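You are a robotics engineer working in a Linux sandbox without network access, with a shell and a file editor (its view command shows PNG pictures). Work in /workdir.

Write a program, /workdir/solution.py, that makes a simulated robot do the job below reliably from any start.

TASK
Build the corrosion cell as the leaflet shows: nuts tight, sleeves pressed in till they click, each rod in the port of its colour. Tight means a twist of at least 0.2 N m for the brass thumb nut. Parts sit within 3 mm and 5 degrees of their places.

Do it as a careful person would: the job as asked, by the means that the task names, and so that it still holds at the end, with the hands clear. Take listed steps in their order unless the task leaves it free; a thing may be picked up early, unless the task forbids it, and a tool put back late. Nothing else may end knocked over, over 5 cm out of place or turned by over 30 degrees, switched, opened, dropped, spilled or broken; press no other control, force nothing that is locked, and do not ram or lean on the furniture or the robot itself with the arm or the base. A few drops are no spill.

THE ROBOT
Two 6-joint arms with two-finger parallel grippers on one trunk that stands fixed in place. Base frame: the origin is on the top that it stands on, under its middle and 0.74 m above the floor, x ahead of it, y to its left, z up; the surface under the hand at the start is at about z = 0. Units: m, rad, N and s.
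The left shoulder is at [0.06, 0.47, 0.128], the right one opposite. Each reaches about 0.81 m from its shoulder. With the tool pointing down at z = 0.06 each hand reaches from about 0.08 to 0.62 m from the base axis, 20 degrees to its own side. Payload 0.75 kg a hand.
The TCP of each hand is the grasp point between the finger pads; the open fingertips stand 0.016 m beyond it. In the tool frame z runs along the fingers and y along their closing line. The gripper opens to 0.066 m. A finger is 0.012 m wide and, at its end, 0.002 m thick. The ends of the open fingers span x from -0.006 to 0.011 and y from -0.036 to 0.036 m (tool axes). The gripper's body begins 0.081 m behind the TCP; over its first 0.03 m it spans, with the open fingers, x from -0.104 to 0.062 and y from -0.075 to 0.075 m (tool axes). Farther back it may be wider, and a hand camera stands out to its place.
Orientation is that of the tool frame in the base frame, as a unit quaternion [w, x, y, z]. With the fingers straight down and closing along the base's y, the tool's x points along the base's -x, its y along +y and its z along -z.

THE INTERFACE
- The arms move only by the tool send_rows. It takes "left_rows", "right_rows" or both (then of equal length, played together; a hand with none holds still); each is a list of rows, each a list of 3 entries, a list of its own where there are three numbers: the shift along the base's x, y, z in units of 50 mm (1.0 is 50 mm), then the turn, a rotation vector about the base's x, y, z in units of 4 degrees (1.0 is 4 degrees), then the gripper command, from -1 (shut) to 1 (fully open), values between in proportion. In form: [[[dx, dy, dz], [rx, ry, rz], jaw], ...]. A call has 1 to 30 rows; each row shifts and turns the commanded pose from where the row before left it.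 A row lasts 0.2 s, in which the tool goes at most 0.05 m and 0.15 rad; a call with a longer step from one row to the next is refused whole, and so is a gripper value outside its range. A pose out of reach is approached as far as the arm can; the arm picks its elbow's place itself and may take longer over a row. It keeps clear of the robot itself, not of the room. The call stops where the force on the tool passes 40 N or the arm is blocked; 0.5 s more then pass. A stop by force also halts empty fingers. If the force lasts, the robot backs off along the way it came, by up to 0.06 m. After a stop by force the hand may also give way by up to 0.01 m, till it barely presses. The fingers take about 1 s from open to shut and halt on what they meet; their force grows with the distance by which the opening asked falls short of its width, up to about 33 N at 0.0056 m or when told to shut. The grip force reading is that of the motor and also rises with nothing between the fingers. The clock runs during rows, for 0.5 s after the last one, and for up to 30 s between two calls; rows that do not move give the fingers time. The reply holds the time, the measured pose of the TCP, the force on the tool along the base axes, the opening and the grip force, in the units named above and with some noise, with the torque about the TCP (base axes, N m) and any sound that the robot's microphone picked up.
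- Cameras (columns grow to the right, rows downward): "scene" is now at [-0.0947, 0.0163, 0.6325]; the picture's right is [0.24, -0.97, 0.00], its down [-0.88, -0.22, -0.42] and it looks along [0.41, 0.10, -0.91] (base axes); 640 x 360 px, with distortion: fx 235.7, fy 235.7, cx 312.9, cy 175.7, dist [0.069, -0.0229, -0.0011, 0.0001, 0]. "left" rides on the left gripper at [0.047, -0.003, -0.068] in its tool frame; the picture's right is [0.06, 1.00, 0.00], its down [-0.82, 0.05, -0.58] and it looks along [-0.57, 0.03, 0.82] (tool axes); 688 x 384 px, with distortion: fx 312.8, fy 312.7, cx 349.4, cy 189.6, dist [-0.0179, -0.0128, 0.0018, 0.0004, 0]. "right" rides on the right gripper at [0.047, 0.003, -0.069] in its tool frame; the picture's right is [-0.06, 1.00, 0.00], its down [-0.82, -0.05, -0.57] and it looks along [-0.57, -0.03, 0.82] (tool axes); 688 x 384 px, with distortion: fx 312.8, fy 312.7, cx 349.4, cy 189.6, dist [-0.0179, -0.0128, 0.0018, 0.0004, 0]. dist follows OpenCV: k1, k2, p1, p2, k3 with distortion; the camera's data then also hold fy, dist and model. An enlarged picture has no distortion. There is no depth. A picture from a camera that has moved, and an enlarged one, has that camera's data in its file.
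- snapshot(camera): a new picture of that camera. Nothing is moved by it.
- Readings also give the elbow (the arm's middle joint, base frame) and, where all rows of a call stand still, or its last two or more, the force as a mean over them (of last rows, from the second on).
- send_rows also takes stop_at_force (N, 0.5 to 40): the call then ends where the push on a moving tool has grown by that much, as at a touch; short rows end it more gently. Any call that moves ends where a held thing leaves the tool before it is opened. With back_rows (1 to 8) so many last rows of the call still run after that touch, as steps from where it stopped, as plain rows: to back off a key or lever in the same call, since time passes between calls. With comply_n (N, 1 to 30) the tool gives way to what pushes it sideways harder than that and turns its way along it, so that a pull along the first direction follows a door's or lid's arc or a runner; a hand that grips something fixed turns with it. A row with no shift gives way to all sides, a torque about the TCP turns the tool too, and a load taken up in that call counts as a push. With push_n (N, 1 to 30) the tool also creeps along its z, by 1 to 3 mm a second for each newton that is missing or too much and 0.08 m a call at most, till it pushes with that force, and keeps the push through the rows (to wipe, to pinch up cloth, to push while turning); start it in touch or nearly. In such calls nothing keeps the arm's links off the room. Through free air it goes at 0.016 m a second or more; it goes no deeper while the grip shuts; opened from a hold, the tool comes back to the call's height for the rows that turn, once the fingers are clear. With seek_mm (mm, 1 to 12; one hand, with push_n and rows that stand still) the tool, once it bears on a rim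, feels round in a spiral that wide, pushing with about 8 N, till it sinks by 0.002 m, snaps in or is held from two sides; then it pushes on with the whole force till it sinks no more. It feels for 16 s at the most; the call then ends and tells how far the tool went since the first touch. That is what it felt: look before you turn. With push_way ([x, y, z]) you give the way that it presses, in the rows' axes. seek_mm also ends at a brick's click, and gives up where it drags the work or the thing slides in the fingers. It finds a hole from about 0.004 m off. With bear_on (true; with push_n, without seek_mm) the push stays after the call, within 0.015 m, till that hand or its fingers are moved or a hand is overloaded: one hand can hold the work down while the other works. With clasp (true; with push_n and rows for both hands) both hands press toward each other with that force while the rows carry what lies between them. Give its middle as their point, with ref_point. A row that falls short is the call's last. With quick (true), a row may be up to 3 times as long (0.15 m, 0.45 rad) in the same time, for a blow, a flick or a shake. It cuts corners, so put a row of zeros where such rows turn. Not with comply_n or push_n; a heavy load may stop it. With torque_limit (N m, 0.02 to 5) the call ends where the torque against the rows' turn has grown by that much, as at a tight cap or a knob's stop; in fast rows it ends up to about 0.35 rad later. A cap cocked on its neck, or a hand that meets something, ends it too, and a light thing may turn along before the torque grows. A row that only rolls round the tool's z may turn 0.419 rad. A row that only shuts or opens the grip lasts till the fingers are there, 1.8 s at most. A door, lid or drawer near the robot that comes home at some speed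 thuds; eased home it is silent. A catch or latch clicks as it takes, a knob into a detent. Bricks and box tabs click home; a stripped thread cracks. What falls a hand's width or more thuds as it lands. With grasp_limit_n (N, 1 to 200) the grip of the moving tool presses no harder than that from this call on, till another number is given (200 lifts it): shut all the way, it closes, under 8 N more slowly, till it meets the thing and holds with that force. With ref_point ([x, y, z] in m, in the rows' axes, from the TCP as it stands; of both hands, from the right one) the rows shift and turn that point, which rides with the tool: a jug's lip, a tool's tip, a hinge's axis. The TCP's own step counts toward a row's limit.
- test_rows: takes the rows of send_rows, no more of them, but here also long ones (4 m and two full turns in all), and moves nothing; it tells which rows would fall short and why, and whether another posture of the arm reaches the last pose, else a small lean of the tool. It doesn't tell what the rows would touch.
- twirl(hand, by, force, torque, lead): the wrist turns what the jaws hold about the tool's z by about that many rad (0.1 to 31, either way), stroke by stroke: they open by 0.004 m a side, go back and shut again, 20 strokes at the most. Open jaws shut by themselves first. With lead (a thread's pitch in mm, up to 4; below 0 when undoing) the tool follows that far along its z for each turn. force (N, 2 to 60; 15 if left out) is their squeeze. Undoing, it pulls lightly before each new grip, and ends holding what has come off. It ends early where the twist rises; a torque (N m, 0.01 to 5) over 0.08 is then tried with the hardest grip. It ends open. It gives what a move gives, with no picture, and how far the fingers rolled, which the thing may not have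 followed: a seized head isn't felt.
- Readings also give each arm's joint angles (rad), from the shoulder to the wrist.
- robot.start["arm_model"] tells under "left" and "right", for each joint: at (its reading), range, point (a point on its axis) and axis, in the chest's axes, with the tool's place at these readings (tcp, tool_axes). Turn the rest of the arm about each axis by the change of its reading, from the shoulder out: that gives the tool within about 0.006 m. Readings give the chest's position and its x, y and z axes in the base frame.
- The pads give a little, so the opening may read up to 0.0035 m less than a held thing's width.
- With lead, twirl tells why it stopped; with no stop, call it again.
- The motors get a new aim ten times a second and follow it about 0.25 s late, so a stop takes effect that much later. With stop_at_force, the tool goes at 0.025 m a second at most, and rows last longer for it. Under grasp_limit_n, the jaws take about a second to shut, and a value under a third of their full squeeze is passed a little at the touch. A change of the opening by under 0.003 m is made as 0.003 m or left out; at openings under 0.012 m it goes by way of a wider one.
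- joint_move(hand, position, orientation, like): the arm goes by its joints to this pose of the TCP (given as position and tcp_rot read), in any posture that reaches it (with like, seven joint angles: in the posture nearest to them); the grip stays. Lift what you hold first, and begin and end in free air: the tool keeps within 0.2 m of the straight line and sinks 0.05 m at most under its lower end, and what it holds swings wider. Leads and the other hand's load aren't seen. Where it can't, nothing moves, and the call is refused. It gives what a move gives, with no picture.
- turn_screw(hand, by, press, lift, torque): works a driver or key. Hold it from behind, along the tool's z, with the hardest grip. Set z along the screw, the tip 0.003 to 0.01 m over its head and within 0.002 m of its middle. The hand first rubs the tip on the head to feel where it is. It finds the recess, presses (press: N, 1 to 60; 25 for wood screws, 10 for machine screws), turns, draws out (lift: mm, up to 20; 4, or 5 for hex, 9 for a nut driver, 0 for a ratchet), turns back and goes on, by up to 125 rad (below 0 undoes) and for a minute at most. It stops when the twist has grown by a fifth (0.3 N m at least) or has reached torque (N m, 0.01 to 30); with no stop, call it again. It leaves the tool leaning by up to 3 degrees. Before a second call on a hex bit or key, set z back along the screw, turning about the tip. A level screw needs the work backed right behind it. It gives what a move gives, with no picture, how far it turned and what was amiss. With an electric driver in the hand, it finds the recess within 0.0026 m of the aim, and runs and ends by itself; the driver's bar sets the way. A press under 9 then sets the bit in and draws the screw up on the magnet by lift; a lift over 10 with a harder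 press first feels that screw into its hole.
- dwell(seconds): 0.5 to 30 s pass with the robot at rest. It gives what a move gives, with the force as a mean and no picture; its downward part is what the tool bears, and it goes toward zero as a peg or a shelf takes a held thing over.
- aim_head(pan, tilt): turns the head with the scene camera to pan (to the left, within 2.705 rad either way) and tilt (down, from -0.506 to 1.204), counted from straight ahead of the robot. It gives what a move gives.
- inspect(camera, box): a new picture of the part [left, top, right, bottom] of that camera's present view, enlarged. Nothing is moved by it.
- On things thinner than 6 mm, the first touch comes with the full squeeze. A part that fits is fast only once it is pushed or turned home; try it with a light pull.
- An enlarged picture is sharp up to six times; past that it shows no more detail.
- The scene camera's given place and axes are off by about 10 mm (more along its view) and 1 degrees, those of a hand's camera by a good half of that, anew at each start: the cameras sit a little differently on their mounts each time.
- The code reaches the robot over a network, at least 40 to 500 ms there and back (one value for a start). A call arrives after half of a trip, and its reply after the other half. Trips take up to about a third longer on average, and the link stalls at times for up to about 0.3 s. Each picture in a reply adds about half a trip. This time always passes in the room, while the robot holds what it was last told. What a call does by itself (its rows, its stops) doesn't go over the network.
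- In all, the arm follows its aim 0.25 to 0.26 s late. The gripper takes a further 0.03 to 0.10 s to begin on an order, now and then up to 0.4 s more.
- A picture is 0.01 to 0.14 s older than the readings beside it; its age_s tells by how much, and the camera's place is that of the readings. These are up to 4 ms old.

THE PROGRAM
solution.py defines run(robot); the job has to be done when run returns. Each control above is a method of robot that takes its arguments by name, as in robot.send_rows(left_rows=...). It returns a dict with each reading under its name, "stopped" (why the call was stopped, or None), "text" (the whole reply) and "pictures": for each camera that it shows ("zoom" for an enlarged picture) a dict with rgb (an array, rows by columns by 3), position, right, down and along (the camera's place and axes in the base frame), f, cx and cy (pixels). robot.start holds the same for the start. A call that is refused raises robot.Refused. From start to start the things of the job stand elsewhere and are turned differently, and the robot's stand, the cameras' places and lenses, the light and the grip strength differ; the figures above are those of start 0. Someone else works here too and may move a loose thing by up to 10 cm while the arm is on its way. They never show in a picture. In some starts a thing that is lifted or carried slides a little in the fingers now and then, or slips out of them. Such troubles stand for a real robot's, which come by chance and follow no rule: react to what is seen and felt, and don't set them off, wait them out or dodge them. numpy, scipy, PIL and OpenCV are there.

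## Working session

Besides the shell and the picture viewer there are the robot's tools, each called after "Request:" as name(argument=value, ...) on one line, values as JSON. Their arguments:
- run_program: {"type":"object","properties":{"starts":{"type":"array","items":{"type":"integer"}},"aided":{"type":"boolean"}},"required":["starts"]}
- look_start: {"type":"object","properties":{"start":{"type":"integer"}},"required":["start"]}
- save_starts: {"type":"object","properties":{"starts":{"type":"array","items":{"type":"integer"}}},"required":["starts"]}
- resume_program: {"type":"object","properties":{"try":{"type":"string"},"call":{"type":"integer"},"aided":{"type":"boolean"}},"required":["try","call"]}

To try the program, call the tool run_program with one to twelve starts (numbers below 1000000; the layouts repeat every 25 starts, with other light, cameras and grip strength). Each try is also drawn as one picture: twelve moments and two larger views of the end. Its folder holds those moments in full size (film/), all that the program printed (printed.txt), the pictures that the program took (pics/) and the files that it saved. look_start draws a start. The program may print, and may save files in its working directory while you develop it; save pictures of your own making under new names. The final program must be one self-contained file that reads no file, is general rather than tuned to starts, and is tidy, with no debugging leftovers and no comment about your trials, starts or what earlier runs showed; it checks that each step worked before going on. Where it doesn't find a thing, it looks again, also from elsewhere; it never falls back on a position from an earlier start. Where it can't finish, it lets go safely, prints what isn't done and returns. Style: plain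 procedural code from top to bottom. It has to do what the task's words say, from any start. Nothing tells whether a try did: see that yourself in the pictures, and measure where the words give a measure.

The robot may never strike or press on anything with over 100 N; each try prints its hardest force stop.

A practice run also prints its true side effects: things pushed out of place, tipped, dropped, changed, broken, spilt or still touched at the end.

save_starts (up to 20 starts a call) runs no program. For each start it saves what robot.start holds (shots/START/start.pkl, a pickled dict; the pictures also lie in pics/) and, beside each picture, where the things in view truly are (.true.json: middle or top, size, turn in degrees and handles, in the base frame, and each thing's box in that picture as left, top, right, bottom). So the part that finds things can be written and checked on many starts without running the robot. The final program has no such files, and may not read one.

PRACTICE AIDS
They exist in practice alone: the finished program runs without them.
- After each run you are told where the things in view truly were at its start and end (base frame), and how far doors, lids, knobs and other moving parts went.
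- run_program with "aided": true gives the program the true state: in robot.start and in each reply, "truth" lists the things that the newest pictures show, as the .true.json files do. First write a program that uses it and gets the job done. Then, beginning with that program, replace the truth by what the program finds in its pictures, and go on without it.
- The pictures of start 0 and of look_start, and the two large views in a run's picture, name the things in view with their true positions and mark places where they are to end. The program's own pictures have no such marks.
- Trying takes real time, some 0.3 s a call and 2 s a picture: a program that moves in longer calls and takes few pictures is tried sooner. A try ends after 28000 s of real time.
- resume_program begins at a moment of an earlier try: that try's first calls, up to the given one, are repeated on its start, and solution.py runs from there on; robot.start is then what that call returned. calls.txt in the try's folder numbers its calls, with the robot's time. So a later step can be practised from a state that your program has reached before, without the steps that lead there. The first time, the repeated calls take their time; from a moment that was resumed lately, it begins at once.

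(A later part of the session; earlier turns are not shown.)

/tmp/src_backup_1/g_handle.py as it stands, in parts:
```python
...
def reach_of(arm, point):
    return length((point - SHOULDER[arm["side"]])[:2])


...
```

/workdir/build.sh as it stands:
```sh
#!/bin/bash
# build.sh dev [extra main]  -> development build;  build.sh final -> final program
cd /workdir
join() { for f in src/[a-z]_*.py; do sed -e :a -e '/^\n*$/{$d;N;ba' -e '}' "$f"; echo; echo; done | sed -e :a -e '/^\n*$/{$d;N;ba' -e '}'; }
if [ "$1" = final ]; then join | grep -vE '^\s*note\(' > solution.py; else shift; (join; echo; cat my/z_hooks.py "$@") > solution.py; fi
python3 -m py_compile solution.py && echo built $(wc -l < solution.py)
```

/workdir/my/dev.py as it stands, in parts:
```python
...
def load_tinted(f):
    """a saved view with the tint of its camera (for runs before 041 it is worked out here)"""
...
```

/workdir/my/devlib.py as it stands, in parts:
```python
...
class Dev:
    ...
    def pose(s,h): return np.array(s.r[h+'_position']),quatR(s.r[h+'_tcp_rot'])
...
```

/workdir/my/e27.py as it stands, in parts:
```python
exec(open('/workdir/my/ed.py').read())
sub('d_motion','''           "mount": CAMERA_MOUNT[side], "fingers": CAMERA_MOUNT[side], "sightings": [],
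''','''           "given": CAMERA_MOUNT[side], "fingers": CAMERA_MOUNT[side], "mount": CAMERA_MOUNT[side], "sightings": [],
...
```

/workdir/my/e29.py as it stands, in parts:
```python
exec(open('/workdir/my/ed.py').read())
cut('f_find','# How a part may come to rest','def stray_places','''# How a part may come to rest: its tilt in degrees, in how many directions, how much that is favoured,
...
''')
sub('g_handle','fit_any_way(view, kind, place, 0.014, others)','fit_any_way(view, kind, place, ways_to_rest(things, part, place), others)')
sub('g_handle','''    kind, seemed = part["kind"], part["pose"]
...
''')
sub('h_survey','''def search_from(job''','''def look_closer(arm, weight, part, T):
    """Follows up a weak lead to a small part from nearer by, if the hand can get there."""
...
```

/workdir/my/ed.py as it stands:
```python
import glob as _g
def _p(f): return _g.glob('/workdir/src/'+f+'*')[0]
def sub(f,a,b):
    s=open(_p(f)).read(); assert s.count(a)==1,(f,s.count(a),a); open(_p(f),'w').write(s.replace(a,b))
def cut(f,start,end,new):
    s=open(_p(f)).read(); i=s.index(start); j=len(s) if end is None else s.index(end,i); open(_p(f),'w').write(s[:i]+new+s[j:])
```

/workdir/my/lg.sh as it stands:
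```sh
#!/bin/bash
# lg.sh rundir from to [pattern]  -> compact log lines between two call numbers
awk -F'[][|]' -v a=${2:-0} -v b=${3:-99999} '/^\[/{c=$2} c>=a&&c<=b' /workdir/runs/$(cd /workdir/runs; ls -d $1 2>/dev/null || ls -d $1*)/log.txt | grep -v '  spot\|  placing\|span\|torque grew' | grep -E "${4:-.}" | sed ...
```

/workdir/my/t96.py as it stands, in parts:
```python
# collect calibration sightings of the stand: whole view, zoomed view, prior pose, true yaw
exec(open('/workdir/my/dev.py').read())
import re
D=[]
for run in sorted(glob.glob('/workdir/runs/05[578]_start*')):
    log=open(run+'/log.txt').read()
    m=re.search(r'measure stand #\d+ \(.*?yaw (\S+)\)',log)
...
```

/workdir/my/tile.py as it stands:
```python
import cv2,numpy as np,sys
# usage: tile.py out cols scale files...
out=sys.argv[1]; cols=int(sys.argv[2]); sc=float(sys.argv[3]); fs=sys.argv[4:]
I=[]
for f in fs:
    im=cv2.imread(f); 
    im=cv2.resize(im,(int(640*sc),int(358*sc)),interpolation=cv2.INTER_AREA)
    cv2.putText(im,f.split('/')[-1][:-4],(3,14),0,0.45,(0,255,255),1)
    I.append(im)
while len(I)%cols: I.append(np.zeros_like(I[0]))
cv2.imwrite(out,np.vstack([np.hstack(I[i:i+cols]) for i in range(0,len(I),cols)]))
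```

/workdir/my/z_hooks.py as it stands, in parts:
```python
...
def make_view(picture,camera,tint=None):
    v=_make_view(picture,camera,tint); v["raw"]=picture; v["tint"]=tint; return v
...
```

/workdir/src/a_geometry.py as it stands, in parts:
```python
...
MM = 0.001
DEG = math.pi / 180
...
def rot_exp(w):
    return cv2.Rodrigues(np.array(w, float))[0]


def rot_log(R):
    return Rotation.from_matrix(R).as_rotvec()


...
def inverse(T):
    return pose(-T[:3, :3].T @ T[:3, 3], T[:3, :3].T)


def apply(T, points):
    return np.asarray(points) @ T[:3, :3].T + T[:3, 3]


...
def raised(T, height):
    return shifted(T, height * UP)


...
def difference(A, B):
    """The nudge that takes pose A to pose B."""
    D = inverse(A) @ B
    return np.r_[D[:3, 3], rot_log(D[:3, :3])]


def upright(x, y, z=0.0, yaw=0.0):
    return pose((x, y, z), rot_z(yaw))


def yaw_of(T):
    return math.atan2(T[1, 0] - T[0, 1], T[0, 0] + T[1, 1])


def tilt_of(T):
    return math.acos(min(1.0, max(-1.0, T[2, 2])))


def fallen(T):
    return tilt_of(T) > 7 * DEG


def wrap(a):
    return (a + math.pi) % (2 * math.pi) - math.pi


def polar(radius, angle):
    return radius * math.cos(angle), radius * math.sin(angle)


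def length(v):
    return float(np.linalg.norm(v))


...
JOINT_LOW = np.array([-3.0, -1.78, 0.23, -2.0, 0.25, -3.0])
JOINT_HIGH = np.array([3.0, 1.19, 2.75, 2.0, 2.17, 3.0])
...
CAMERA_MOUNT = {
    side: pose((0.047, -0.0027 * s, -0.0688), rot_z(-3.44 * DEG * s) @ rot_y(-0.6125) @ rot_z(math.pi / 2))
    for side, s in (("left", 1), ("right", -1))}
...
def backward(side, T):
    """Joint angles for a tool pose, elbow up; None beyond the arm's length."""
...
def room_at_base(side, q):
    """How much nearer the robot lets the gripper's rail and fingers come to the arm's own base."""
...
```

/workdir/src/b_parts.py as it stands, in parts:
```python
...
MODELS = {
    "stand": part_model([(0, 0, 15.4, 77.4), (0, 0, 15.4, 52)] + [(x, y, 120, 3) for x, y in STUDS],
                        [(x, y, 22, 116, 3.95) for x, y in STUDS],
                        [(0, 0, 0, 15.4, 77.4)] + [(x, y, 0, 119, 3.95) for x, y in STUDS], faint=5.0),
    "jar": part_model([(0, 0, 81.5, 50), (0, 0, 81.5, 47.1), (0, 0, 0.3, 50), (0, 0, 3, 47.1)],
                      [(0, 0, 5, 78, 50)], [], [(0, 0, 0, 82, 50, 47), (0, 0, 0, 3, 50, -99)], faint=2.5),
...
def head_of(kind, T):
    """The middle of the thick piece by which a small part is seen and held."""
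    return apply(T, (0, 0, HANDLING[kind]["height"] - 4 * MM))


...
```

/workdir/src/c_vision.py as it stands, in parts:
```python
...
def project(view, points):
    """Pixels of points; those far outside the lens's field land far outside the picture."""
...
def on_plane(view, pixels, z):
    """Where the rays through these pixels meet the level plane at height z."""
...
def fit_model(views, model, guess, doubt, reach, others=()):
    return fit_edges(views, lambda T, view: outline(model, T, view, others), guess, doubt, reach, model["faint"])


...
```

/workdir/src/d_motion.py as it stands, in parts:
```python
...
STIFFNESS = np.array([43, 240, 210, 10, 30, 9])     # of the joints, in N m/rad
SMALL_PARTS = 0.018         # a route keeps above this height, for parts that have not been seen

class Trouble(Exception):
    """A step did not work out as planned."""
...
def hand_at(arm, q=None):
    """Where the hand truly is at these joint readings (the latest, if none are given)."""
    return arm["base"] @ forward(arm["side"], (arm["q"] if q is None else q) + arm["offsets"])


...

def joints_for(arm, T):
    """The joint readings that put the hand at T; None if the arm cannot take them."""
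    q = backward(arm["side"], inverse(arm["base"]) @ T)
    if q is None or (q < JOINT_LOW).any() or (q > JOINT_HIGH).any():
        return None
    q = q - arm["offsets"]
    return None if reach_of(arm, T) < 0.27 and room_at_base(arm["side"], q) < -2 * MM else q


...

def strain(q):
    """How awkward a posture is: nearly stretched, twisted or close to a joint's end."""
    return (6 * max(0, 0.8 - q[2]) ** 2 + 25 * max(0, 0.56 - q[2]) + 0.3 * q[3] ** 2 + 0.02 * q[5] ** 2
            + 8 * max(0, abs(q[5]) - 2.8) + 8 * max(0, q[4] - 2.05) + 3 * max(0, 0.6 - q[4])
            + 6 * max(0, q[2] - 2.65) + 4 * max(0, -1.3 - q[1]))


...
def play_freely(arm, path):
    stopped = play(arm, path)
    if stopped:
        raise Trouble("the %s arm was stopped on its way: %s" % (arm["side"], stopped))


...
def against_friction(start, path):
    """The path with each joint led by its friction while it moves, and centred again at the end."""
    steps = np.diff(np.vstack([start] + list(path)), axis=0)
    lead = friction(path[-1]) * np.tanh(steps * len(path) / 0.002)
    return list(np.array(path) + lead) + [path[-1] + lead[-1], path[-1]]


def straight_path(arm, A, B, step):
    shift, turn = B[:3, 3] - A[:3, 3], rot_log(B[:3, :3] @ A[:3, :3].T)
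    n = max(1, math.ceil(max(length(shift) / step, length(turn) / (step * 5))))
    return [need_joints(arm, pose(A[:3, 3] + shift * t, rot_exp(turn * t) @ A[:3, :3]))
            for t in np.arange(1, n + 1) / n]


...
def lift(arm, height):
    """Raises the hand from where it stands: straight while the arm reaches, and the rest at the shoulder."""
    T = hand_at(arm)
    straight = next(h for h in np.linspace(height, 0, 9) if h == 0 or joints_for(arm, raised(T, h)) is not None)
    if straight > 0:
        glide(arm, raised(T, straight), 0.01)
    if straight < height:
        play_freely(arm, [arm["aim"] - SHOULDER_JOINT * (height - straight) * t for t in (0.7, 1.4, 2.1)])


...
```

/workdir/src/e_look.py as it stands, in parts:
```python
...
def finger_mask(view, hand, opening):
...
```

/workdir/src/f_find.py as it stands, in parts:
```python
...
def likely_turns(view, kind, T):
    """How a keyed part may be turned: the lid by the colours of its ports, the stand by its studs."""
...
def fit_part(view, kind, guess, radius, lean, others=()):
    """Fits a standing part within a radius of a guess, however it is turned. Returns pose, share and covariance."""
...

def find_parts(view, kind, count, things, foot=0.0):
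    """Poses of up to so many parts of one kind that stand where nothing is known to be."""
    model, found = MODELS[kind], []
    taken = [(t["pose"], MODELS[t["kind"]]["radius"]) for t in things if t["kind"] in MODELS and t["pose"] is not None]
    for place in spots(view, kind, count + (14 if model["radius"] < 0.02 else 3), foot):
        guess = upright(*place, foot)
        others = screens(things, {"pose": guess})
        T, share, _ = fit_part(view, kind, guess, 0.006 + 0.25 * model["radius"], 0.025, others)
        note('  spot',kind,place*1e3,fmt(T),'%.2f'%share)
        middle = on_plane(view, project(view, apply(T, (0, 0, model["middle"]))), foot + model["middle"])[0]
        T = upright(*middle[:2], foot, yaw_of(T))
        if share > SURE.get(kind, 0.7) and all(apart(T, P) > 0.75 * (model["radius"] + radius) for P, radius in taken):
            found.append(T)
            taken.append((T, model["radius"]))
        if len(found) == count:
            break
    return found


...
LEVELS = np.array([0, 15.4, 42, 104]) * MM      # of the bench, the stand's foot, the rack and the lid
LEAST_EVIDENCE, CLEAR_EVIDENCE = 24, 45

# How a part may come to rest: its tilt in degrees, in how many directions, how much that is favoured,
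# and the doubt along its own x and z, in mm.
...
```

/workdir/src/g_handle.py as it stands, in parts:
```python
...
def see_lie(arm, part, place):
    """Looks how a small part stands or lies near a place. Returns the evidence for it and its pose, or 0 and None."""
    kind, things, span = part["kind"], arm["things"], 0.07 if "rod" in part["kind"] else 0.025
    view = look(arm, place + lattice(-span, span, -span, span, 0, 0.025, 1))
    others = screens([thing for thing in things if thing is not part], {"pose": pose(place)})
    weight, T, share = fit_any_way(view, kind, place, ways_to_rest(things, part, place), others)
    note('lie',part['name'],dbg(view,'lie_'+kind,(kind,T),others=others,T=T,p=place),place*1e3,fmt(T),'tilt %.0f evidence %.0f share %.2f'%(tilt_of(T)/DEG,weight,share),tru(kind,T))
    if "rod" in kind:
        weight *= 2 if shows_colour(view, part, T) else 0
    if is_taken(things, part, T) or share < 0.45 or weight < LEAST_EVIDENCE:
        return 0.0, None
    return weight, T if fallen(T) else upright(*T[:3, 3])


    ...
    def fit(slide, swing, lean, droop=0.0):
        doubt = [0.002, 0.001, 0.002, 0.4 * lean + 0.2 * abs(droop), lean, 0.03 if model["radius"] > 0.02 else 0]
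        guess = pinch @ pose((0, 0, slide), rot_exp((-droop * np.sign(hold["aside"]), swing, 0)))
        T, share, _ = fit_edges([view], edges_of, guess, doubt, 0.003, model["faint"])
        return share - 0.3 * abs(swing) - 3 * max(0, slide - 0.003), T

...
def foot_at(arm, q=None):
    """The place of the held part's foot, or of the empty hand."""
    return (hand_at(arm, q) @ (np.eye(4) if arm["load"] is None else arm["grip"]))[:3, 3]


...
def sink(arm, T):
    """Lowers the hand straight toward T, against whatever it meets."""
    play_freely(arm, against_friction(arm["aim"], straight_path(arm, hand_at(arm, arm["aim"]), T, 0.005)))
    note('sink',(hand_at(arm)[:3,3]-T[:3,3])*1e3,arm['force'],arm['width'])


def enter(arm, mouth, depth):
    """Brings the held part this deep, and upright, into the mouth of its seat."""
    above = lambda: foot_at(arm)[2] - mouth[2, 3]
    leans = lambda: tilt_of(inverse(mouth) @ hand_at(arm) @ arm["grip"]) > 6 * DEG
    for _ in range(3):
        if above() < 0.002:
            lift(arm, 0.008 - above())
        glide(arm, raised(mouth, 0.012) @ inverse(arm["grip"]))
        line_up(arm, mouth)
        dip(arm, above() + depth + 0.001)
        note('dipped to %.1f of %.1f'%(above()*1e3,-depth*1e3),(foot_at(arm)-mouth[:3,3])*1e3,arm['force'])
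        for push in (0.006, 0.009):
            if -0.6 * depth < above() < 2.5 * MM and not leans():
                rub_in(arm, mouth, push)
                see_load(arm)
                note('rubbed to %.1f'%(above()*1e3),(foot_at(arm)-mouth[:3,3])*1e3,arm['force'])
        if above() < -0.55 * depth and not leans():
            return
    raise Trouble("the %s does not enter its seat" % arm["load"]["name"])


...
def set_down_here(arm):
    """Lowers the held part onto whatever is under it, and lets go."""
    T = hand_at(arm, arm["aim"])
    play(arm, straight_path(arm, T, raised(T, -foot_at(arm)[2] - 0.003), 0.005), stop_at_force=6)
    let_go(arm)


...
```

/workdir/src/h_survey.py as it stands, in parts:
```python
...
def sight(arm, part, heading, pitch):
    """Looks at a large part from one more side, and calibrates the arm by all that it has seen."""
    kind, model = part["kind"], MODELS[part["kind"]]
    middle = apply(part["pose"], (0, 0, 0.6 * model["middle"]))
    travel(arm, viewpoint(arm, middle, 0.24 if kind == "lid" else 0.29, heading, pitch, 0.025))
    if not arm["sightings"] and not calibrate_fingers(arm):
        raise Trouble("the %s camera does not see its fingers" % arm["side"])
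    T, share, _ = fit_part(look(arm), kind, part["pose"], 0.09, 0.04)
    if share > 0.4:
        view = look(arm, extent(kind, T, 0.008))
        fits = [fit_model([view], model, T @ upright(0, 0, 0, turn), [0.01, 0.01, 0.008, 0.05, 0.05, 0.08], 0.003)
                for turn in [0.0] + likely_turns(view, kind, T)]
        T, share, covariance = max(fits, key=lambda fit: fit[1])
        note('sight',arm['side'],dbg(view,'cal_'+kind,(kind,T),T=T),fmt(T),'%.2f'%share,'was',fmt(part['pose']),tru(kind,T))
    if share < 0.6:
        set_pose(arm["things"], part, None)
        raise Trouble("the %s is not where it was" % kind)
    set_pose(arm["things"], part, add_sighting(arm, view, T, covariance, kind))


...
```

```bash
cd /workdir; for r in runs/05[578]_start*; do echo -n "$(ls $r/pics | wc -l) "; done; echo; ls runs/058_start251/pics | head -30 | tr '\n' ' '; cat runs/058_start251/pics/036_right.json 2>/dev/null | head -c 600; df -h /workdir | tail -1
```

```text
0 0 0 0 0 0 0 0 0 0 0 0 560 532 542 534 1070 576 1504 580 564 538 620 518 686 542 520 596 514 248 654 538 642 556 622 676 
000_left.json 000_left.png 000_right.json 000_right.png 000_scene.json 000_scene.png 012_scene.json 012_scene.png 013_zoom.json 013_zoom.png 014_zoom.json 014_zoom.png 015_zoom.json 015_zoom.png 016_zoom.json 016_zoom.png 017_zoom.json 017_zoom.png 018_zoom.json 018_zoom.png 019_zoom.json 019_zoom.png 020_zoom.json 020_zoom.png 021_zoom.json 021_zoom.png 025_zoom.json 025_zoom.png 027_zoom.json 027_zoom.png {"position": [0.1287, -0.1864, 0.2629], "right": [-0.9609, 0.2766, 0.0109], "down": [0.1583, 0.5167, 0.8414], "along": [0.2271, 0.8103, -0.5403], "f": 312.8, "cx": 349.4, "cy": 189.6, "fy": 312.7, "dist": [-0.0179, -0.0128, 0.0018, 0.0004, 0], "model": "radial", "age_s": 0.024}/dev/vda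        252G   11G   71G  14% /ls: cannot access 'runs/055_start225/pics': No such file or directory
ls: cannot access 'runs/055_start226/pics': No such file or directory
ls: cannot access 'runs/055_start227/pics': No such file or directory
ls: cannot access 'runs/055_start228/pics': No such file or directory
ls: cannot access 'runs/055_start229/pics': No such file or directory
ls: cannot access 'runs/055_start230/pics': No such file or directory
ls: cannot access 'runs/055_start31/pics': No such file or directory
ls: cannot access 'runs/055_start37/pics': No such file or directory
ls: cannot access 'runs/055_start39/pics': No such file or directory
ls: cannot access 'runs/055_start42/pics': No such file or directory
ls: cannot access 'runs/055_start93/pics': No such file or directory
ls: cannot access 'runs/055_start94/pics': No such file or directory
```

```bash
cd /workdir; sed -i "s#glob.glob('/workdir/runs/05\[578\]_start\*')#glob.glob('/workdir/runs/0[45]*_start*')#; s#    log=open(run+'/log.txt').read()#    if not os.path.exists(run+'/pics') or not os.path.exists(run+'/log.txt'): continue\n    log=open(run+'/log.txt').read()#" my/t96.py; python3 my/t96.py
```

```text
190
057_start39/dbg/012 left 6 share 0.63 err 129 prior err 0
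057_start39/dbg/013 left 7 share 0.95 err 2 prior err 128
057_start39/dbg/015 right 1 share 0.9 err 0 prior err 73
058_start239/dbg/012 left 6 share 0.65 err -0 prior err -0
058_start244/dbg/002 right 1 share 0.84 err 127 prior err -2
058_start244/dbg/003 right 2 share 0.84 err 2 prior err 128
058_start244/dbg/004 right 3 share 0.56 err 2 prior err 82
058_start251/dbg/002 right 1 share 0.98 err 126 prior err -0
058_start251/dbg/003 right 2 share 0.85 err 1 prior err 126
058_start251/dbg/004 right 3 share 0.42 err 121 prior err 0
058_start251/dbg/008 right 3 share 0.47 err 122 prior err 0
058_start251/dbg/012 right 3 share 0.44 err 123 prior err 1
```

```bash
cd /workdir; cat > my/t97.py <<'EOF'
exec(open('/workdir/my/dev.py').read())
import time
note=lambda *a:0
D=pickle.load(open('/workdir/my/cal.pkl','rb'))
D=D[int(sys.argv[1])::2]
DOUBT=[0.01, 0.01, 0.008, 0.05, 0.05, 0.08]
R=[]
for d in D:
    z=load_tinted(d['f']); p=json.load(open(d['whole'])); p['rgb']=cv2.imread(d['whole'][:-4]+'png')[:,:,::-1]
    w=make_view(p,z['camera'],z['tint']); w['hidden']=finger_mask(w,z['camera']@inverse(CAMERA_MOUNT[d['side']]),0.066)
    prior=upright(*d['prior'][:2,3],0,d['yaw']*DEG+0.02) if abs(wrap(yaw_of(d['prior'])-d['yaw']*DEG))>0.15 else d['prior']
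    kind='stand'; model=MODELS[kind]
    T,sh,_=fit_part(w,kind,prior,0.09,0.04)
    level=upright(*on_plane(z,project(z,apply(T,(0,0,0.0154))),0.0154)[0,:2],0,yaw_of(T))
    out={}
    for nm,B in (('T',T),('L',level)):
        for tn,turns in (('0',[0.0]),('p',[yaw_of(prior)-yaw_of(B)]),('k',likely_turns(z,kind,B))):
            for reach in (0.003,0.007):
                out[nm,tn,reach]=[(s,wrap(yaw_of(F)-d['yaw']*DEG)/DEG,F) for t in turns for F,s,_ in [fit_model([z],model,B@upright(0,0,0,t),DOUBT,reach)]]
    R.append((d,sh,out))
pickle.dump(R,open('/workdir/my/cal_%s.pkl'%sys.argv[1],'wb'))
EOF
time (python3 my/t97.py 0 & python3 my/t97.py 1; wait)
cat > my/t98.py <<'EOF'
exec(open('/workdir/my/dev.py').read())
R=pickle.load(open('/workdir/my/cal_0.pkl','rb'))+pickle.load(open('/workdir/my/cal_1.pkl','rb'))
print('coarse share',np.percentile([r[1] for r in R],[0,1,5,50]))
def ev(name,sel,bonus):
    bad=[];sh=[]
    for d,_,out in R:
        best=max(s for v in out.values() for s,e,F in v if abs(e)<8)
        s,e,F=max((c for k,v in out.items() if sel(k) for c in v),key=lambda c:c[0]+bonus*(abs(c[1])<15))
        sh.append(s)
        if abs(e)>8 or s<best-0.08: bad.append('%s %.2f/%.2f %.0f'%(d['f'][14:-14].replace('_start','_').replace('/dbg',''),s,best,e))
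    print(name,np.percentile(sh,[0,2,10,50]),len(bad),bad[:6])
ev('now',lambda k:k[0]=='T' and k[1]!='p' and k[2]==0.003,0)
ev('T+p',lambda k:k[0]=='T' and k[2]==0.003,0.1)
ev('T+p both reach',lambda k:k[0]=='T',0.1)
ev('T+p 7',lambda k:k[0]=='T' and k[2]==0.007,0.1)
ev('TL 3',lambda k:k[2]==0.003,0.1)
ev('TL 7',lambda k:k[2]==0.007,0.1)
ev('TL 0p',lambda k:k[1]!='k',0.1)
ev('all',lambda k:True,0.1)
ev('all nobonus',lambda k:True,0)
gaps=[max(s for v in out.values() for s,e,F in v if abs(e)<8)-max([s for v in out.values() for s,e,F in v if abs(e)>8]) for d,_,out in R]
print(np.percentile(gaps,[0,1,5,10,25,50,75]))
EOF
python3 my/t98.py
```

```text
coarse share [0.59 0.64 0.78 0.87]
now [0.53 0.63 0.85 0.93] 9 ['057_129/002 0.97/0.97 127', '058_239/012 0.65/0.92 -0', '058_244/002 0.85/0.72 127', '058_251/004 0.56/0.89 -112', '057_231/002 0.95/0.95 122', '057_39/025 0.58/0.94 -106']
T+p [0.46 0.76 0.85 0.93] 5 ['058_239/012 0.65/0.92 -0', '058_244/002 0.85/0.72 127', '058_251/004 0.73/0.89 0', '057_39/025 0.52/0.94 0', '058_251/008 0.46/0.87 2']
T+p both reach [0.48 0.82 0.86 0.93] 2 ['058_244/002 0.85/0.72 127', '058_251/008 0.48/0.87 3']
T+p 7 [0.48 0.82 0.85 0.93] 2 ['058_244/002 0.84/0.72 127', '058_251/008 0.48/0.87 3']
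TL 3 [0.52 0.82 0.85 0.93] 3 ['058_239/012 0.65/0.92 -0', '058_244/002 0.85/0.72 127', '058_251/008 0.52/0.87 -1']
TL 7 [0.78 0.83 0.86 0.93] 1 ['058_244/002 0.84/0.72 127']
TL 0p [0.72 0.83 0.86 0.93] 0 []
all [0.78 0.83 0.86 0.93] 1 ['058_244/002 0.85/0.72 127']
all nobonus [0.78 0.83 0.86 0.93] 3 ['057_129/002 0.97/0.97 127', '058_244/002 0.85/0.72 127', '057_231/002 0.96/0.95 122']
[-0.13 -0.    0.03  0.06  0.09  0.11  0.12]
real	3m29.084s
user	6m35.885s
sys	0m9.334s
```

```bash
cd /workdir; python3 - <<'EOF'
s=open('/workdir/my/t97.py').read()
a=s.index("    for nm,B in"); b=s.index("    R.append")
s=s[:a]+"""    turns={'0':[0.0],'p':[yaw_of(prior)-yaw_of(T)],'k':likely_turns(z,kind,T)[:1]}
    turns['q']=[turns['p'][0]+a*DEG for a in (125,-125)]
    for nm,leans in (('T',[(0,0)]),('L',[(.04,0),(-.04,0),(0,.04),(0,-.04)])):
        for tn in turns:
            out[nm,tn,0.005]=[(s,wrap(yaw_of(F)-d['yaw']*DEG)/DEG,F) for t in turns[tn] for l in leans for F,s,_ in [fit_model([z],model,T@upright(0,0,0,t)@pose(R=rot_exp((*l,0))),DOUBT,0.005)]]
"""+s[b:]
open('/workdir/my/t97b.py','w').write(s.replace('cal_%s','calb_%s'))
s=open('/workdir/my/t98.py').read().replace('cal_0','calb_0').replace('cal_1','calb_1')
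a=s.index("ev('now'"); b=s.index("gaps=")
s=s[:a]+"""for b in (0,0.02,0.04,0.06): ev('all %.2f'%b,lambda k:True,b)
ev('0p',lambda k:k[1] in '0p',0.03)
ev('0pk',lambda k:k[1] in '0pk',0.03)
ev('T',lambda k:k[0]=='T',0.03)
"""+s[b:]
open('/workdir/my/t98b.py','w').write(s)
EOF
time (python3 my/t97b.py 0 & python3 my/t97b.py 1; wait); python3 my/t98b.py
```

```text
coarse share [0.59 0.64 0.78 0.87]
all 0.00 [0.78 0.83 0.86 0.93] 2 ['057_129/002 0.97/0.97 127', '057_231/002 0.96/0.95 122']
all 0.02 [0.78 0.83 0.86 0.93] 0 []
all 0.04 [0.78 0.83 0.86 0.93] 0 []
all 0.06 [0.78 0.83 0.86 0.93] 0 []
0p [0.73 0.83 0.86 0.93] 1 ['058_251/008 0.73/0.87 0']
0pk [0.78 0.83 0.86 0.93] 0 []
T [0.47 0.81 0.85 0.93] 3 ['058_244/002 0.74/0.92 4', '057_39/025 0.73/0.94 -0', '058_251/008 0.47/0.87 2']
[-0.01  0.    0.03  0.07  0.09  0.11  0.13]
real	2m23.481s
user	4m27.995s
sys	0m8.085s
```

```bash
cd /workdir; cat > my/e31.py <<'EOF'
exec(open('/workdir/my/ed.py').read())
cut('d_motion','def joints_for(arm, T):','def strain(q):','''def joints_for(arm, T, slack=0.0):
    """The joint readings that put the hand at T; None if the arm cannot take them, even with some slack (in m)."""
    q = backward(arm["side"], inverse(arm["base"]) @ T)
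    if q is None or (q < JOINT_LOW - 5 * slack).any() or (q > JOINT_HIGH + 5 * slack).any():
        return None
    q = q - arm["offsets"]
    return None if reach_of(arm, T) < 0.27 and room_at_base(arm["side"], q) < -2 * MM - slack else q


def need_joints(arm, T):
    q = joints_for(arm, T, SLACK)
    if q is None:
        raise Trouble("a pose is out of the %s arm's reach" % arm["side"])
    return q


''')
sub('d_motion','''SMALL_PARTS = 0.018 ''','''SLACK = 0.005               # by so much a move may pass the limits that its plan had to keep
SMALL_PARTS = 0.018 ''')
cut('d_motion','def straight_path(arm, A, B, step):','    if straight > 0:','''def poses_toward(arm, T, step):
    """Poses on the straight way from where the hand is aimed to T."""
    A = hand_at(arm, arm["aim"])
    shift, turn = T[:3, 3] - A[:3, 3], rot_log(T[:3, :3] @ A[:3, :3].T)
    n = max(1, math.ceil(max(length(shift) / step, length(turn) / (step * 5))))
    return [pose(A[:3, 3] + shift * t, rot_exp(turn * t) @ A[:3, :3]) for t in np.arange(1, n + 1) / n]


def straight_path(arm, T, step):
    return [need_joints(arm, P) for P in poses_toward(arm, T, step)]


def glide(arm, T, step=0.012):
    """Moves the hand straight to T."""
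    play_freely(arm, against_friction(arm["aim"], straight_path(arm, T, step)))


def can_glide(arm, T, step):
    on_the_way = [joints_for(arm, P, SLACK) for P in poses_toward(arm, T, step)]
    return all(q is not None for q in on_the_way + [joints_for(arm, T)])


def lift(arm, height):
    """Raises the hand from where it stands: straight while the arm reaches, and the rest at the shoulder."""
    T = hand_at(arm)
    straight = next(h for h in np.linspace(height, 0, 9) if h == 0 or can_glide(arm, raised(T, h), 0.01))
''')
sub('g_handle','''    play_freely(arm, against_friction(arm["aim"], straight_path(arm, hand_at(arm, arm["aim"]), T, 0.005)))
''','''    glide(arm, T, 0.005)
''')
sub('g_handle','straight_path(arm, T, raised(T, -foot_at(arm)[2] - 0.003), 0.005)','straight_path(arm, raised(T, -foot_at(arm)[2] - 0.003), 0.005)')
sub('g_handle','''    return weight, T if fallen(T) else upright(*T[:3, 3])
''','''    return weight, T if tilt_of(T) > LEAST_LEAN else upright(*head_of(kind, T)[:2], T[2, 3])
''')
sub('f_find','''LEAST_EVIDENCE, CLEAR_EVIDENCE = 24, 45
''','''LEAST_EVIDENCE, CLEAR_EVIDENCE = 24, 45
LEAST_LEAN = 15 * DEG                           # a nut or sleeve that leans less than this rights itself
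''')
sub('f_find','''def find_parts(view''','''def fit_closely(view, kind, T, expected):
    """The best fit of a keyed part near T; where the view leaves its turn in doubt, the expected one wins."""
    turns = [0.0, yaw_of(expected) - yaw_of(T)] + likely_turns(view, kind, T)
    leans = [np.eye(4)] + [pose(R=rot_exp(polar(0.04, a) + (0,))) for a in np.arange(4) * math.pi / 2]
    guesses = [T @ upright(0, 0, 0, turn) @ lean for turn in turns for lean in leans]
    fits = [fit_model([view], MODELS[kind], guess, [0.01, 0.01, 0.008, 0.05, 0.05, 0.08], 0.005) for guess in guesses]
    return max(fits, key=lambda fit: fit[1] + 0.03 * (abs(wrap(yaw_of(fit[0]) - yaw_of(expected))) < 0.3))


def find_parts(view''')
cut('h_survey','        fits = [fit_model([view], model, T @ upright','        note(\'sight\'','''        T, share, covariance = fit_closely(view, kind, T, part["pose"])
''')
EOF
python3 my/e31.py; grep -n 'def sink' -A5 src/g_handle.py; grep -n 'sink(' src/*.py; grep -n 'def sight' -A20 src/h_survey.py; grep -n straight_path src/*.py my/mock.py my/y*.py
```

```text
319:def sink(arm, T):
320-    """Lowers the hand straight toward T, against whatever it meets."""
321-    glide(arm, T, 0.005)
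322-    note('sink',(hand_at(arm)[:3,3]-T[:3,3])*1e3,arm['force'],arm['width'])
323-
324-
src/g_handle.py:319:def sink(arm, T):
src/g_handle.py:363:                sink(arm, raised(seat, rest - beyond) @ inverse(arm["grip"]))
111:def sight(arm, part, heading, pitch):
112-    """Looks at a large part from one more side, and calibrates the arm by all that it has seen."""
113-    kind, model = part["kind"], MODELS[part["kind"]]
114-    middle = apply(part["pose"], (0, 0, 0.6 * model["middle"]))
115-    travel(arm, viewpoint(arm, middle, 0.24 if kind == "lid" else 0.29, heading, pitch, 0.025))
116-    if not arm["sightings"] and not calibrate_fingers(arm):
117-        raise Trouble("the %s camera does not see its fingers" % arm["side"])
118-    T, share, _ = fit_part(look(arm), kind, part["pose"], 0.09, 0.04)
119-    if share > 0.4:
120-        view = look(arm, extent(kind, T, 0.008))
121-        T, share, covariance = fit_closely(view, kind, T, part["pose"])
122-        note('sight',arm['side'],dbg(view,'cal_'+kind,(kind,T),T=T),fmt(T),'%.2f'%share,'was',fmt(part['pose']),tru(kind,T))
123-    if share < 0.6:
124-        set_pose(arm["things"], part, None)
125-        raise Trouble("the %s is not where it was" % kind)
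126-    set_pose(arm["things"], part, add_sighting(arm, view, T, covariance, kind))
127-
128-
129-def calibrate(job, arm):
130-    """Calibrates an arm on the stand, and on the lid if it is the nearer. The second arm takes the first's frame."""
131-    things = job["things"]
src/d_motion.py:189:def straight_path(arm, T, step):
src/d_motion.py:195:    play_freely(arm, against_friction(arm["aim"], straight_path(arm, T, step)))
src/g_handle.py:403:    play(arm, straight_path(arm, raised(T, -foot_at(arm)[2] - 0.003), 0.005), stop_at_force=6)
```

```bash
cd /workdir; python3 - <<'EOF'
exec(open('/workdir/my/ed.py').read())
cut('g_handle','def sink(arm, T):','def enter(arm','')
sub('g_handle','''                sink(arm, raised(seat, rest - beyond) @ inverse(arm["grip"]))
''','''                glide(arm, raised(seat, rest - beyond) @ inverse(arm["grip"]), 0.005)
                note('sink %.1f'%(height()*1e3),arm['force'],arm['width'])
''')
EOF
cat > my/t99.py <<'EOF'
exec(open('/workdir/my/dev.py').read())
import time
note=lambda *a:0
F=sorted(glob.glob('/workdir/runs/05[78]_start*/dbg/*cal_lid.pkl'))[::3]; bad=0; t0=time.time(); ds=[]
for f in F:
    v=load_tinted(f); T=v['T']; wrong=T@upright(0,0,0,np.random.choice([72,144,-72,-144])*DEG)
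    G,s,_=fit_closely(v,'lid',T,wrong); d=difference(T,G); ds.append([length(d[:3])*1e3,length(d[3:])/DEG,s])
    if abs(d[5])>0.1: bad+=1; print(f,d,s)
print(len(F),bad,(time.time()-t0)/len(F),np.percentile(ds,[0,50,95,100],axis=0))
EOF
python3 my/t99.py; ./build.sh dev; (timeout 500 python3 my/mock.py 3 14 9 > /tmp/m1.txt 2>&1 &) ; FALL=1 timeout 500 python3 my/mock.py 4 7 2>&1 | tail -8; sleep 20; tail -5 /tmp/m1.txt
```

```text
41 0 0.43435710813941025 [[0.   0.   0.99]
 [0.   0.01 1.  ]
 [0.02 0.02 1.  ]
 [0.03 0.03 1.  ]]
built 2578
7 75s ok clicks 6 jL0 gL0 lL0 <nut 90 at 537 -285> nR-10 RESCUE(6.4 r50 h11) route 0.022 0.008 (0, 4, [35, 67, 33, 23, 23, 15]) nR10 RESCUE(inf None) RESCUE(1.6 r0 h11) RESCUE(2.3 r-40 h11) nR0 (31s) <sleeve 90 at 215 279> sR-5 sL5 sR0 sR0 sR20 RESCUE(1.6 l50 h17) sL5 (19s) <long rod 88 at 425 -371> gR20 (2s) <rod 88 at 257 -357> rR20 route 0.022 0.0 (0, 2, [16, 81, 18, 13]) RESCUE(1.9 r10 h106) rR-40 (5s) yR15 bR20 <rod 88 at 578 -421> pR20 (1s)
14 38s ok clicks 6 jR15 gR0 lL20 nR-15 nR0 nR0 sR5 sR-20 sR0 sR5 sR0 sR-15 gR15 rR15 rR20 yR15 bR15 pR15 route 0.022 0.0 (0, 2, [16, 84, 21, 12])
9 48s ok clicks 6 jL0 gL0 lL0 nR-15 nR0 nL0 sL0 sR0 sL0 sL0 sR0 sR0 gR15 rR15 rR15 yR15 bR15 pR15
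```

```bash
cd /workdir; for s in 235 237 240 242; do echo == $s; n=$(grep -n 'not where' runs/058_start$s/log.txt | head -1 | cut -d: -f1); sed -n "$((n-3)),$((n+40))p" runs/058_start$s/log.txt | grep -E 'measure|lie |TROUBLE|search|closer|PLAN' | sed -E 's/^\[([0-9]+)\|[0-9]+\|[0-9]+\]/\1/; s/ +/ /g; s/\| tilt/|/g; s/File.*//' | cut -c1-160 | head -12; done
```

```text
== 235
133 PLAN lid left [280. 0.] 0.855266750488558 0
135 measure stand #31 (168.9 -29.9 -0.1 | -0.0 -0.0 yaw -102.5) 0.77 was (168.8 -29.9 -0.5 | 0.0 0.0 yaw -102.5) 
137 measure lid #32 (264.2 360.6 -0.3 | 0.0 0.1 yaw 174.5) 0.05 was (265.4 368.6 0.0 | 0.0 0.0 yaw -173.3) 
137 TROUBLE the lid is not where it was 
150 searching ['lid'] []
150 PLAN lid left [250. 0.] 0.8746364610538508 0
152 measure stand #34 (169.0 -29.8 -0.2 | -0.0 0.0 yaw -102.5) 0.81 was (168.9 -29.9 -0.1 | 0.0 0.0 yaw -102.5) 
154 measure lid #35 (323.5 422.6 1.0 | -0.2 0.0 yaw -172.3) 1.00 was (323.0 422.9 0.0 | 0.0 0.0 yaw -172.9) 
158 measure lid #36 (323.6 422.8 1.2 | 0.1 -0.1 yaw -172.3) 0.89 was (323.5 422.6 1.0 | 0.0 0.0 yaw -172.3) 
178 measure lid #40 (169.0 -30.5 93.6 | -0.0 0.1 yaw -102.5) 0.99 was (169.0 -29.8 93.8 | 0.0 0.0 yaw -102.5) 
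178 PLAN nut right [170. 0.] 2.0883920785826344 0
182 lie nut #41 [ 261.36 -169.34 0. ] (262.9 -168.9 -0.0 | -0.1 0.2 yaw 0.0) tilt 0 evidence 118 share 0.86 
== 237
126 PLAN jar right [340. 0.] 0.9899874188975933 0
128 measure jar #33 (221.9 120.9 0.4 | 0.0 -0.1 yaw 0.0) 0.12 was (217.9 119.2 0.0 | 0.0 0.0 yaw 0.0) 
128 TROUBLE the jar is not where it was 
143 searching ['jar'] []
143 PLAN jar left [300. 15.] 1.8841792669903246 0
145 measure jar #35 (186.1 182.7 0.8 | -0.0 0.0 yaw 0.0) 0.45 was (186.6 183.5 0.0 | 0.0 0.0 yaw 0.0) 
148 measure jar #36 (186.0 182.8 2.4 | -0.0 0.2 yaw 0.0) 0.62 was (186.1 182.7 0.8 | 0.0 0.0 yaw 0.0) 
154 measure stand #39 (334.3 -51.6 -0.6 | -0.0 0.0 yaw -0.2) 0.88 was (334.2 -51.7 0.0 | 0.0 0.0 yaw -0.2) 
167 measure stand #41 (333.9 -51.7 -0.2 | 0.0 0.1 yaw -0.1) 0.95 was (334.3 -51.6 -0.6 | 0.0 0.0 yaw -0.2) 
168 measure jar #42 (334.4 -50.9 8.3 | -0.0 0.1 yaw 24.9) 0.72 was (333.9 -51.7 8.8 | 0.0 0.0 yaw 24.9) 
168 PLAN gasket left [320. 0.] 2.3212585797939393 0
170 measure gasket #43 (410.5 118.3 -1.3 | -0.0 -0.1 yaw 0.0) 0.91 was (411.3 118.0 0.0 | 0.0 0.0 yaw 0.0) 
== 240
612 measure sleeve #130 (135.5 -201.7 0.5 | -0.0 -0.1 yaw 0.0) 0.96 was (136.0 -200.2 0.0 | 0.0 0.0 yaw 0.0) 
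617 measure sleeve #131 (138.0 -200.1 0.5 | 0.0 -0.0 yaw 0.0) 0.00 was (135.5 -201.7 0.5 | 0.0 0.0 yaw 0.0) 
617 TROUBLE the sleeve is not where it was 
630 searching ['sleeve'] [[0.1, -0.24], [0.47, -0.18], [0.43, -0.44], [0.41, -0.06]]
632 search view [ 102.07 -240.17 13. ] #133
633 lie sleeve #134 [ 102. -240. 0.] (102.1 -242.1 0.5 | -0.1 -0.1 yaw 0.0) tilt 0 evidence 94 share 0.95 
634 lie sleeve #135 [ 114. -242. 0.] (102.1 -242.1 0.5 | -0.1 -0.2 yaw 0.0) tilt 0 evidence 98 share 0.93 
635 lie sleeve #136 [ 394. -262. 42.] (388.4 -264.3 65.5 | -34.3 0.2 yaw 179.3) tilt 143 evidence -12 share 0.31 
636 lie sleeve #137 [ 394. -248. 42.] (410.0 -252.0 65.8 | -34.3 0.2 yaw 179.3) tilt 143 evidence -20 share 0.38 
636 PLAN sleeve right [110. 0.] 2.059305171787085 0
638 lie sleeve #138 [ 102.1 -242.05 0. ] (102.0 -241.7 0.4 | 0.0 -0.3 yaw -0.0) tilt 0 evidence 106 share 0.96 
639 measure sleeve #139 (102.0 -241.8 0.5 | 0.0 -0.1 yaw -0.0) 0.96 was (102.1 -242.1 0.5 | 0.0 0.0 yaw 0.0) 
== 242
588 measure sleeve #100 (314.7 -86.4 0.7 | -0.1 -0.0 yaw 0.0) 0.96 was (314.9 -86.7 0.0 | 0.0 0.0 yaw 0.0) 
595 measure sleeve #101 (314.4 -91.9 0.7 | -0.0 -0.0 yaw 0.0) 0.01 was (314.7 -86.4 0.7 | 0.0 0.0 yaw 0.0) 
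595 TROUBLE the sleeve is not where it was 
608 searching ['sleeve'] [[0.27, -0.13], [0.43, -0.16], [0.38, -0.42], [0.34, -0.39], [0.39, -0.15]]
610 search view [ 270. -128. 0.] #103
611 lie sleeve #104 [ 270. -128. 0.] (258.0 -135.5 10.3 | 48.2 30.9 yaw 32.7) tilt 89 evidence 42 share 0.64 
612 lie sleeve #105 [ 404. -302. 15.4] (396.6 -314.5 15.4 | -0.0 -0.0 yaw -0.0) tilt 0 evidence -32 share 0.12 
613 lie sleeve #106 [ 408. -248. 15.4] (400.2 -263.7 17.1 | -1.6 23.4 yaw 90.4) tilt 24 evidence -31 share 0.07 
614 lie sleeve #107 [ 412. -192. 15.4] (410.8 -216.0 25.4 | 1.1 57.3 yaw 88.9) tilt 89 evidence -41 share 0.20 
615 lie sleeve #108 [ 362. -156. 42.] (372.9 -159.6 44.5 | -29.9 0.4 yaw 179.9) tilt 31 evidence -17 share 0.32 
616 lie sleeve #109 [ 360. -190. 42.] (369.0 -178.2 43.8 | -17.4 -13.2 yaw -135.7) tilt 22 evidence -42 share 0.08 
617 lie sleeve #110 [ 384. -286. 42.] (379.4 -308.9 52.2 | 29.9 48.9 yaw 58.5) tilt 90 evidence -27 share 0.27 
```

```bash
cd /workdir; W=200 my/lg.sh 058_start242 584 595; W=200 my/lg.sh 058_start240 608 617;  a=runs/058_start242; b=runs/058_start240; python3 my/tile.py my/a.png 3 0.6 $a/dbg/100*.jpg $a/dbg/101*.jpg $a/dbg/104*.jpg $b/dbg/130*.jpg $b/dbg/131*.jpg $b/dbg/134*.jpg; grep -h 'closed in' runs/058_start*/log.txt | sed -E 's/.*closed in \(//' | awk '{d=sqrt($1*$1+$2*$2); if(d>1.5) n++; t++} END{print n,t}'; grep -c TROUBLE runs/058*/log.txt | head -0; sed -n 586,596p $a/calls.txt
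```

```text
584 measure lid #97 (170.4 -0.9 93.7 | 0.1 -0.1 161.3) 0.99 
585 measure sleeve #98 (189.5 -28.1 95.5 | 0 -0.1 71.3) 0.93 
585 seated sleeve [-0.03 -0.25 0.89]
585 STEP install_next ['sleeve'] 
585 PLAN sleeve right [20. 0.] 2.0767549247893755 0
587 any way [(115, 0.95, 0, 1), (115, 0.95, 0, 1), (115, 0.95, 0, 1), (115, 0.95, 0, 1), (-24, 0.37, 87, -1)]
587 lie sleeve #99 [314.94 -86.65 0. ] (314.8 -86.3 0.6 | -0.1 -0.1 0.0) tilt 0 evidence 115 share 0.95 
588 measure sleeve #100 (314.7 -86.4 0.7 | -0.1 0 0.0) 0.96 
594 closed in (1.3 1.3 0.5 | 0 -0.1 -0.0)
595 measure sleeve #101 (314.4 -91.9 0.7 | 0 0 0.0) 0.01 
595 TROUBLE the sleeve is not where it was File "solution.py", line 1481, in locate
608 measure lid #127 (334.7 -52.1 93.8 | 0.1 -0.2 -0.3) 0.95 
609 measure sleeve #128 (307.8 -71.3 95.9 | 0 -0.1 54.7) 0.91 
609 seated sleeve [-0.17 0.05 1.1 ]
609 STEP install_next ['sleeve'] 
609 PLAN sleeve right [80. 0.] 2.068750992902846 0
611 any way [(110, 0.94, 0, 0), (109, 0.94, 0, 1), (109, 0.94, 0, 1), (109, 0.94, 0, 1), (-31, 0.35, 179, 0)]
611 lie sleeve #129 [ 135.97 -200.2 0. ] (135.6 -201.6 0.5 | -0.1 -0.3 -0.0) tilt 0 evidence 110 share 0.94 
612 measure sleeve #130 (135.5 -201.7 0.5 | 0 -0.1 0.0) 0.96 
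616 closed in (0.5 0.6 0.7 | 0.1 0.1 0.1)
617 measure sleeve #131 (138.0 -200.1 0.5 | 0 0 0.0) 0.00 
617 TROUBLE the sleeve is not where it was File "solution.py", line 1481, in locate
3 328
586 1229.7 s send_rows
587 1230.0 s inspect
588 1232.0 s inspect
589 1234.0 s send_rows
590 1236.0 s send_rows
591 1237.5 s send_rows
592 1238.9 s send_rows
593 1240.3 s send_rows
594 1241.7 s send_rows
595 1242.0 s inspect
596 1243.6 s send_rows
```

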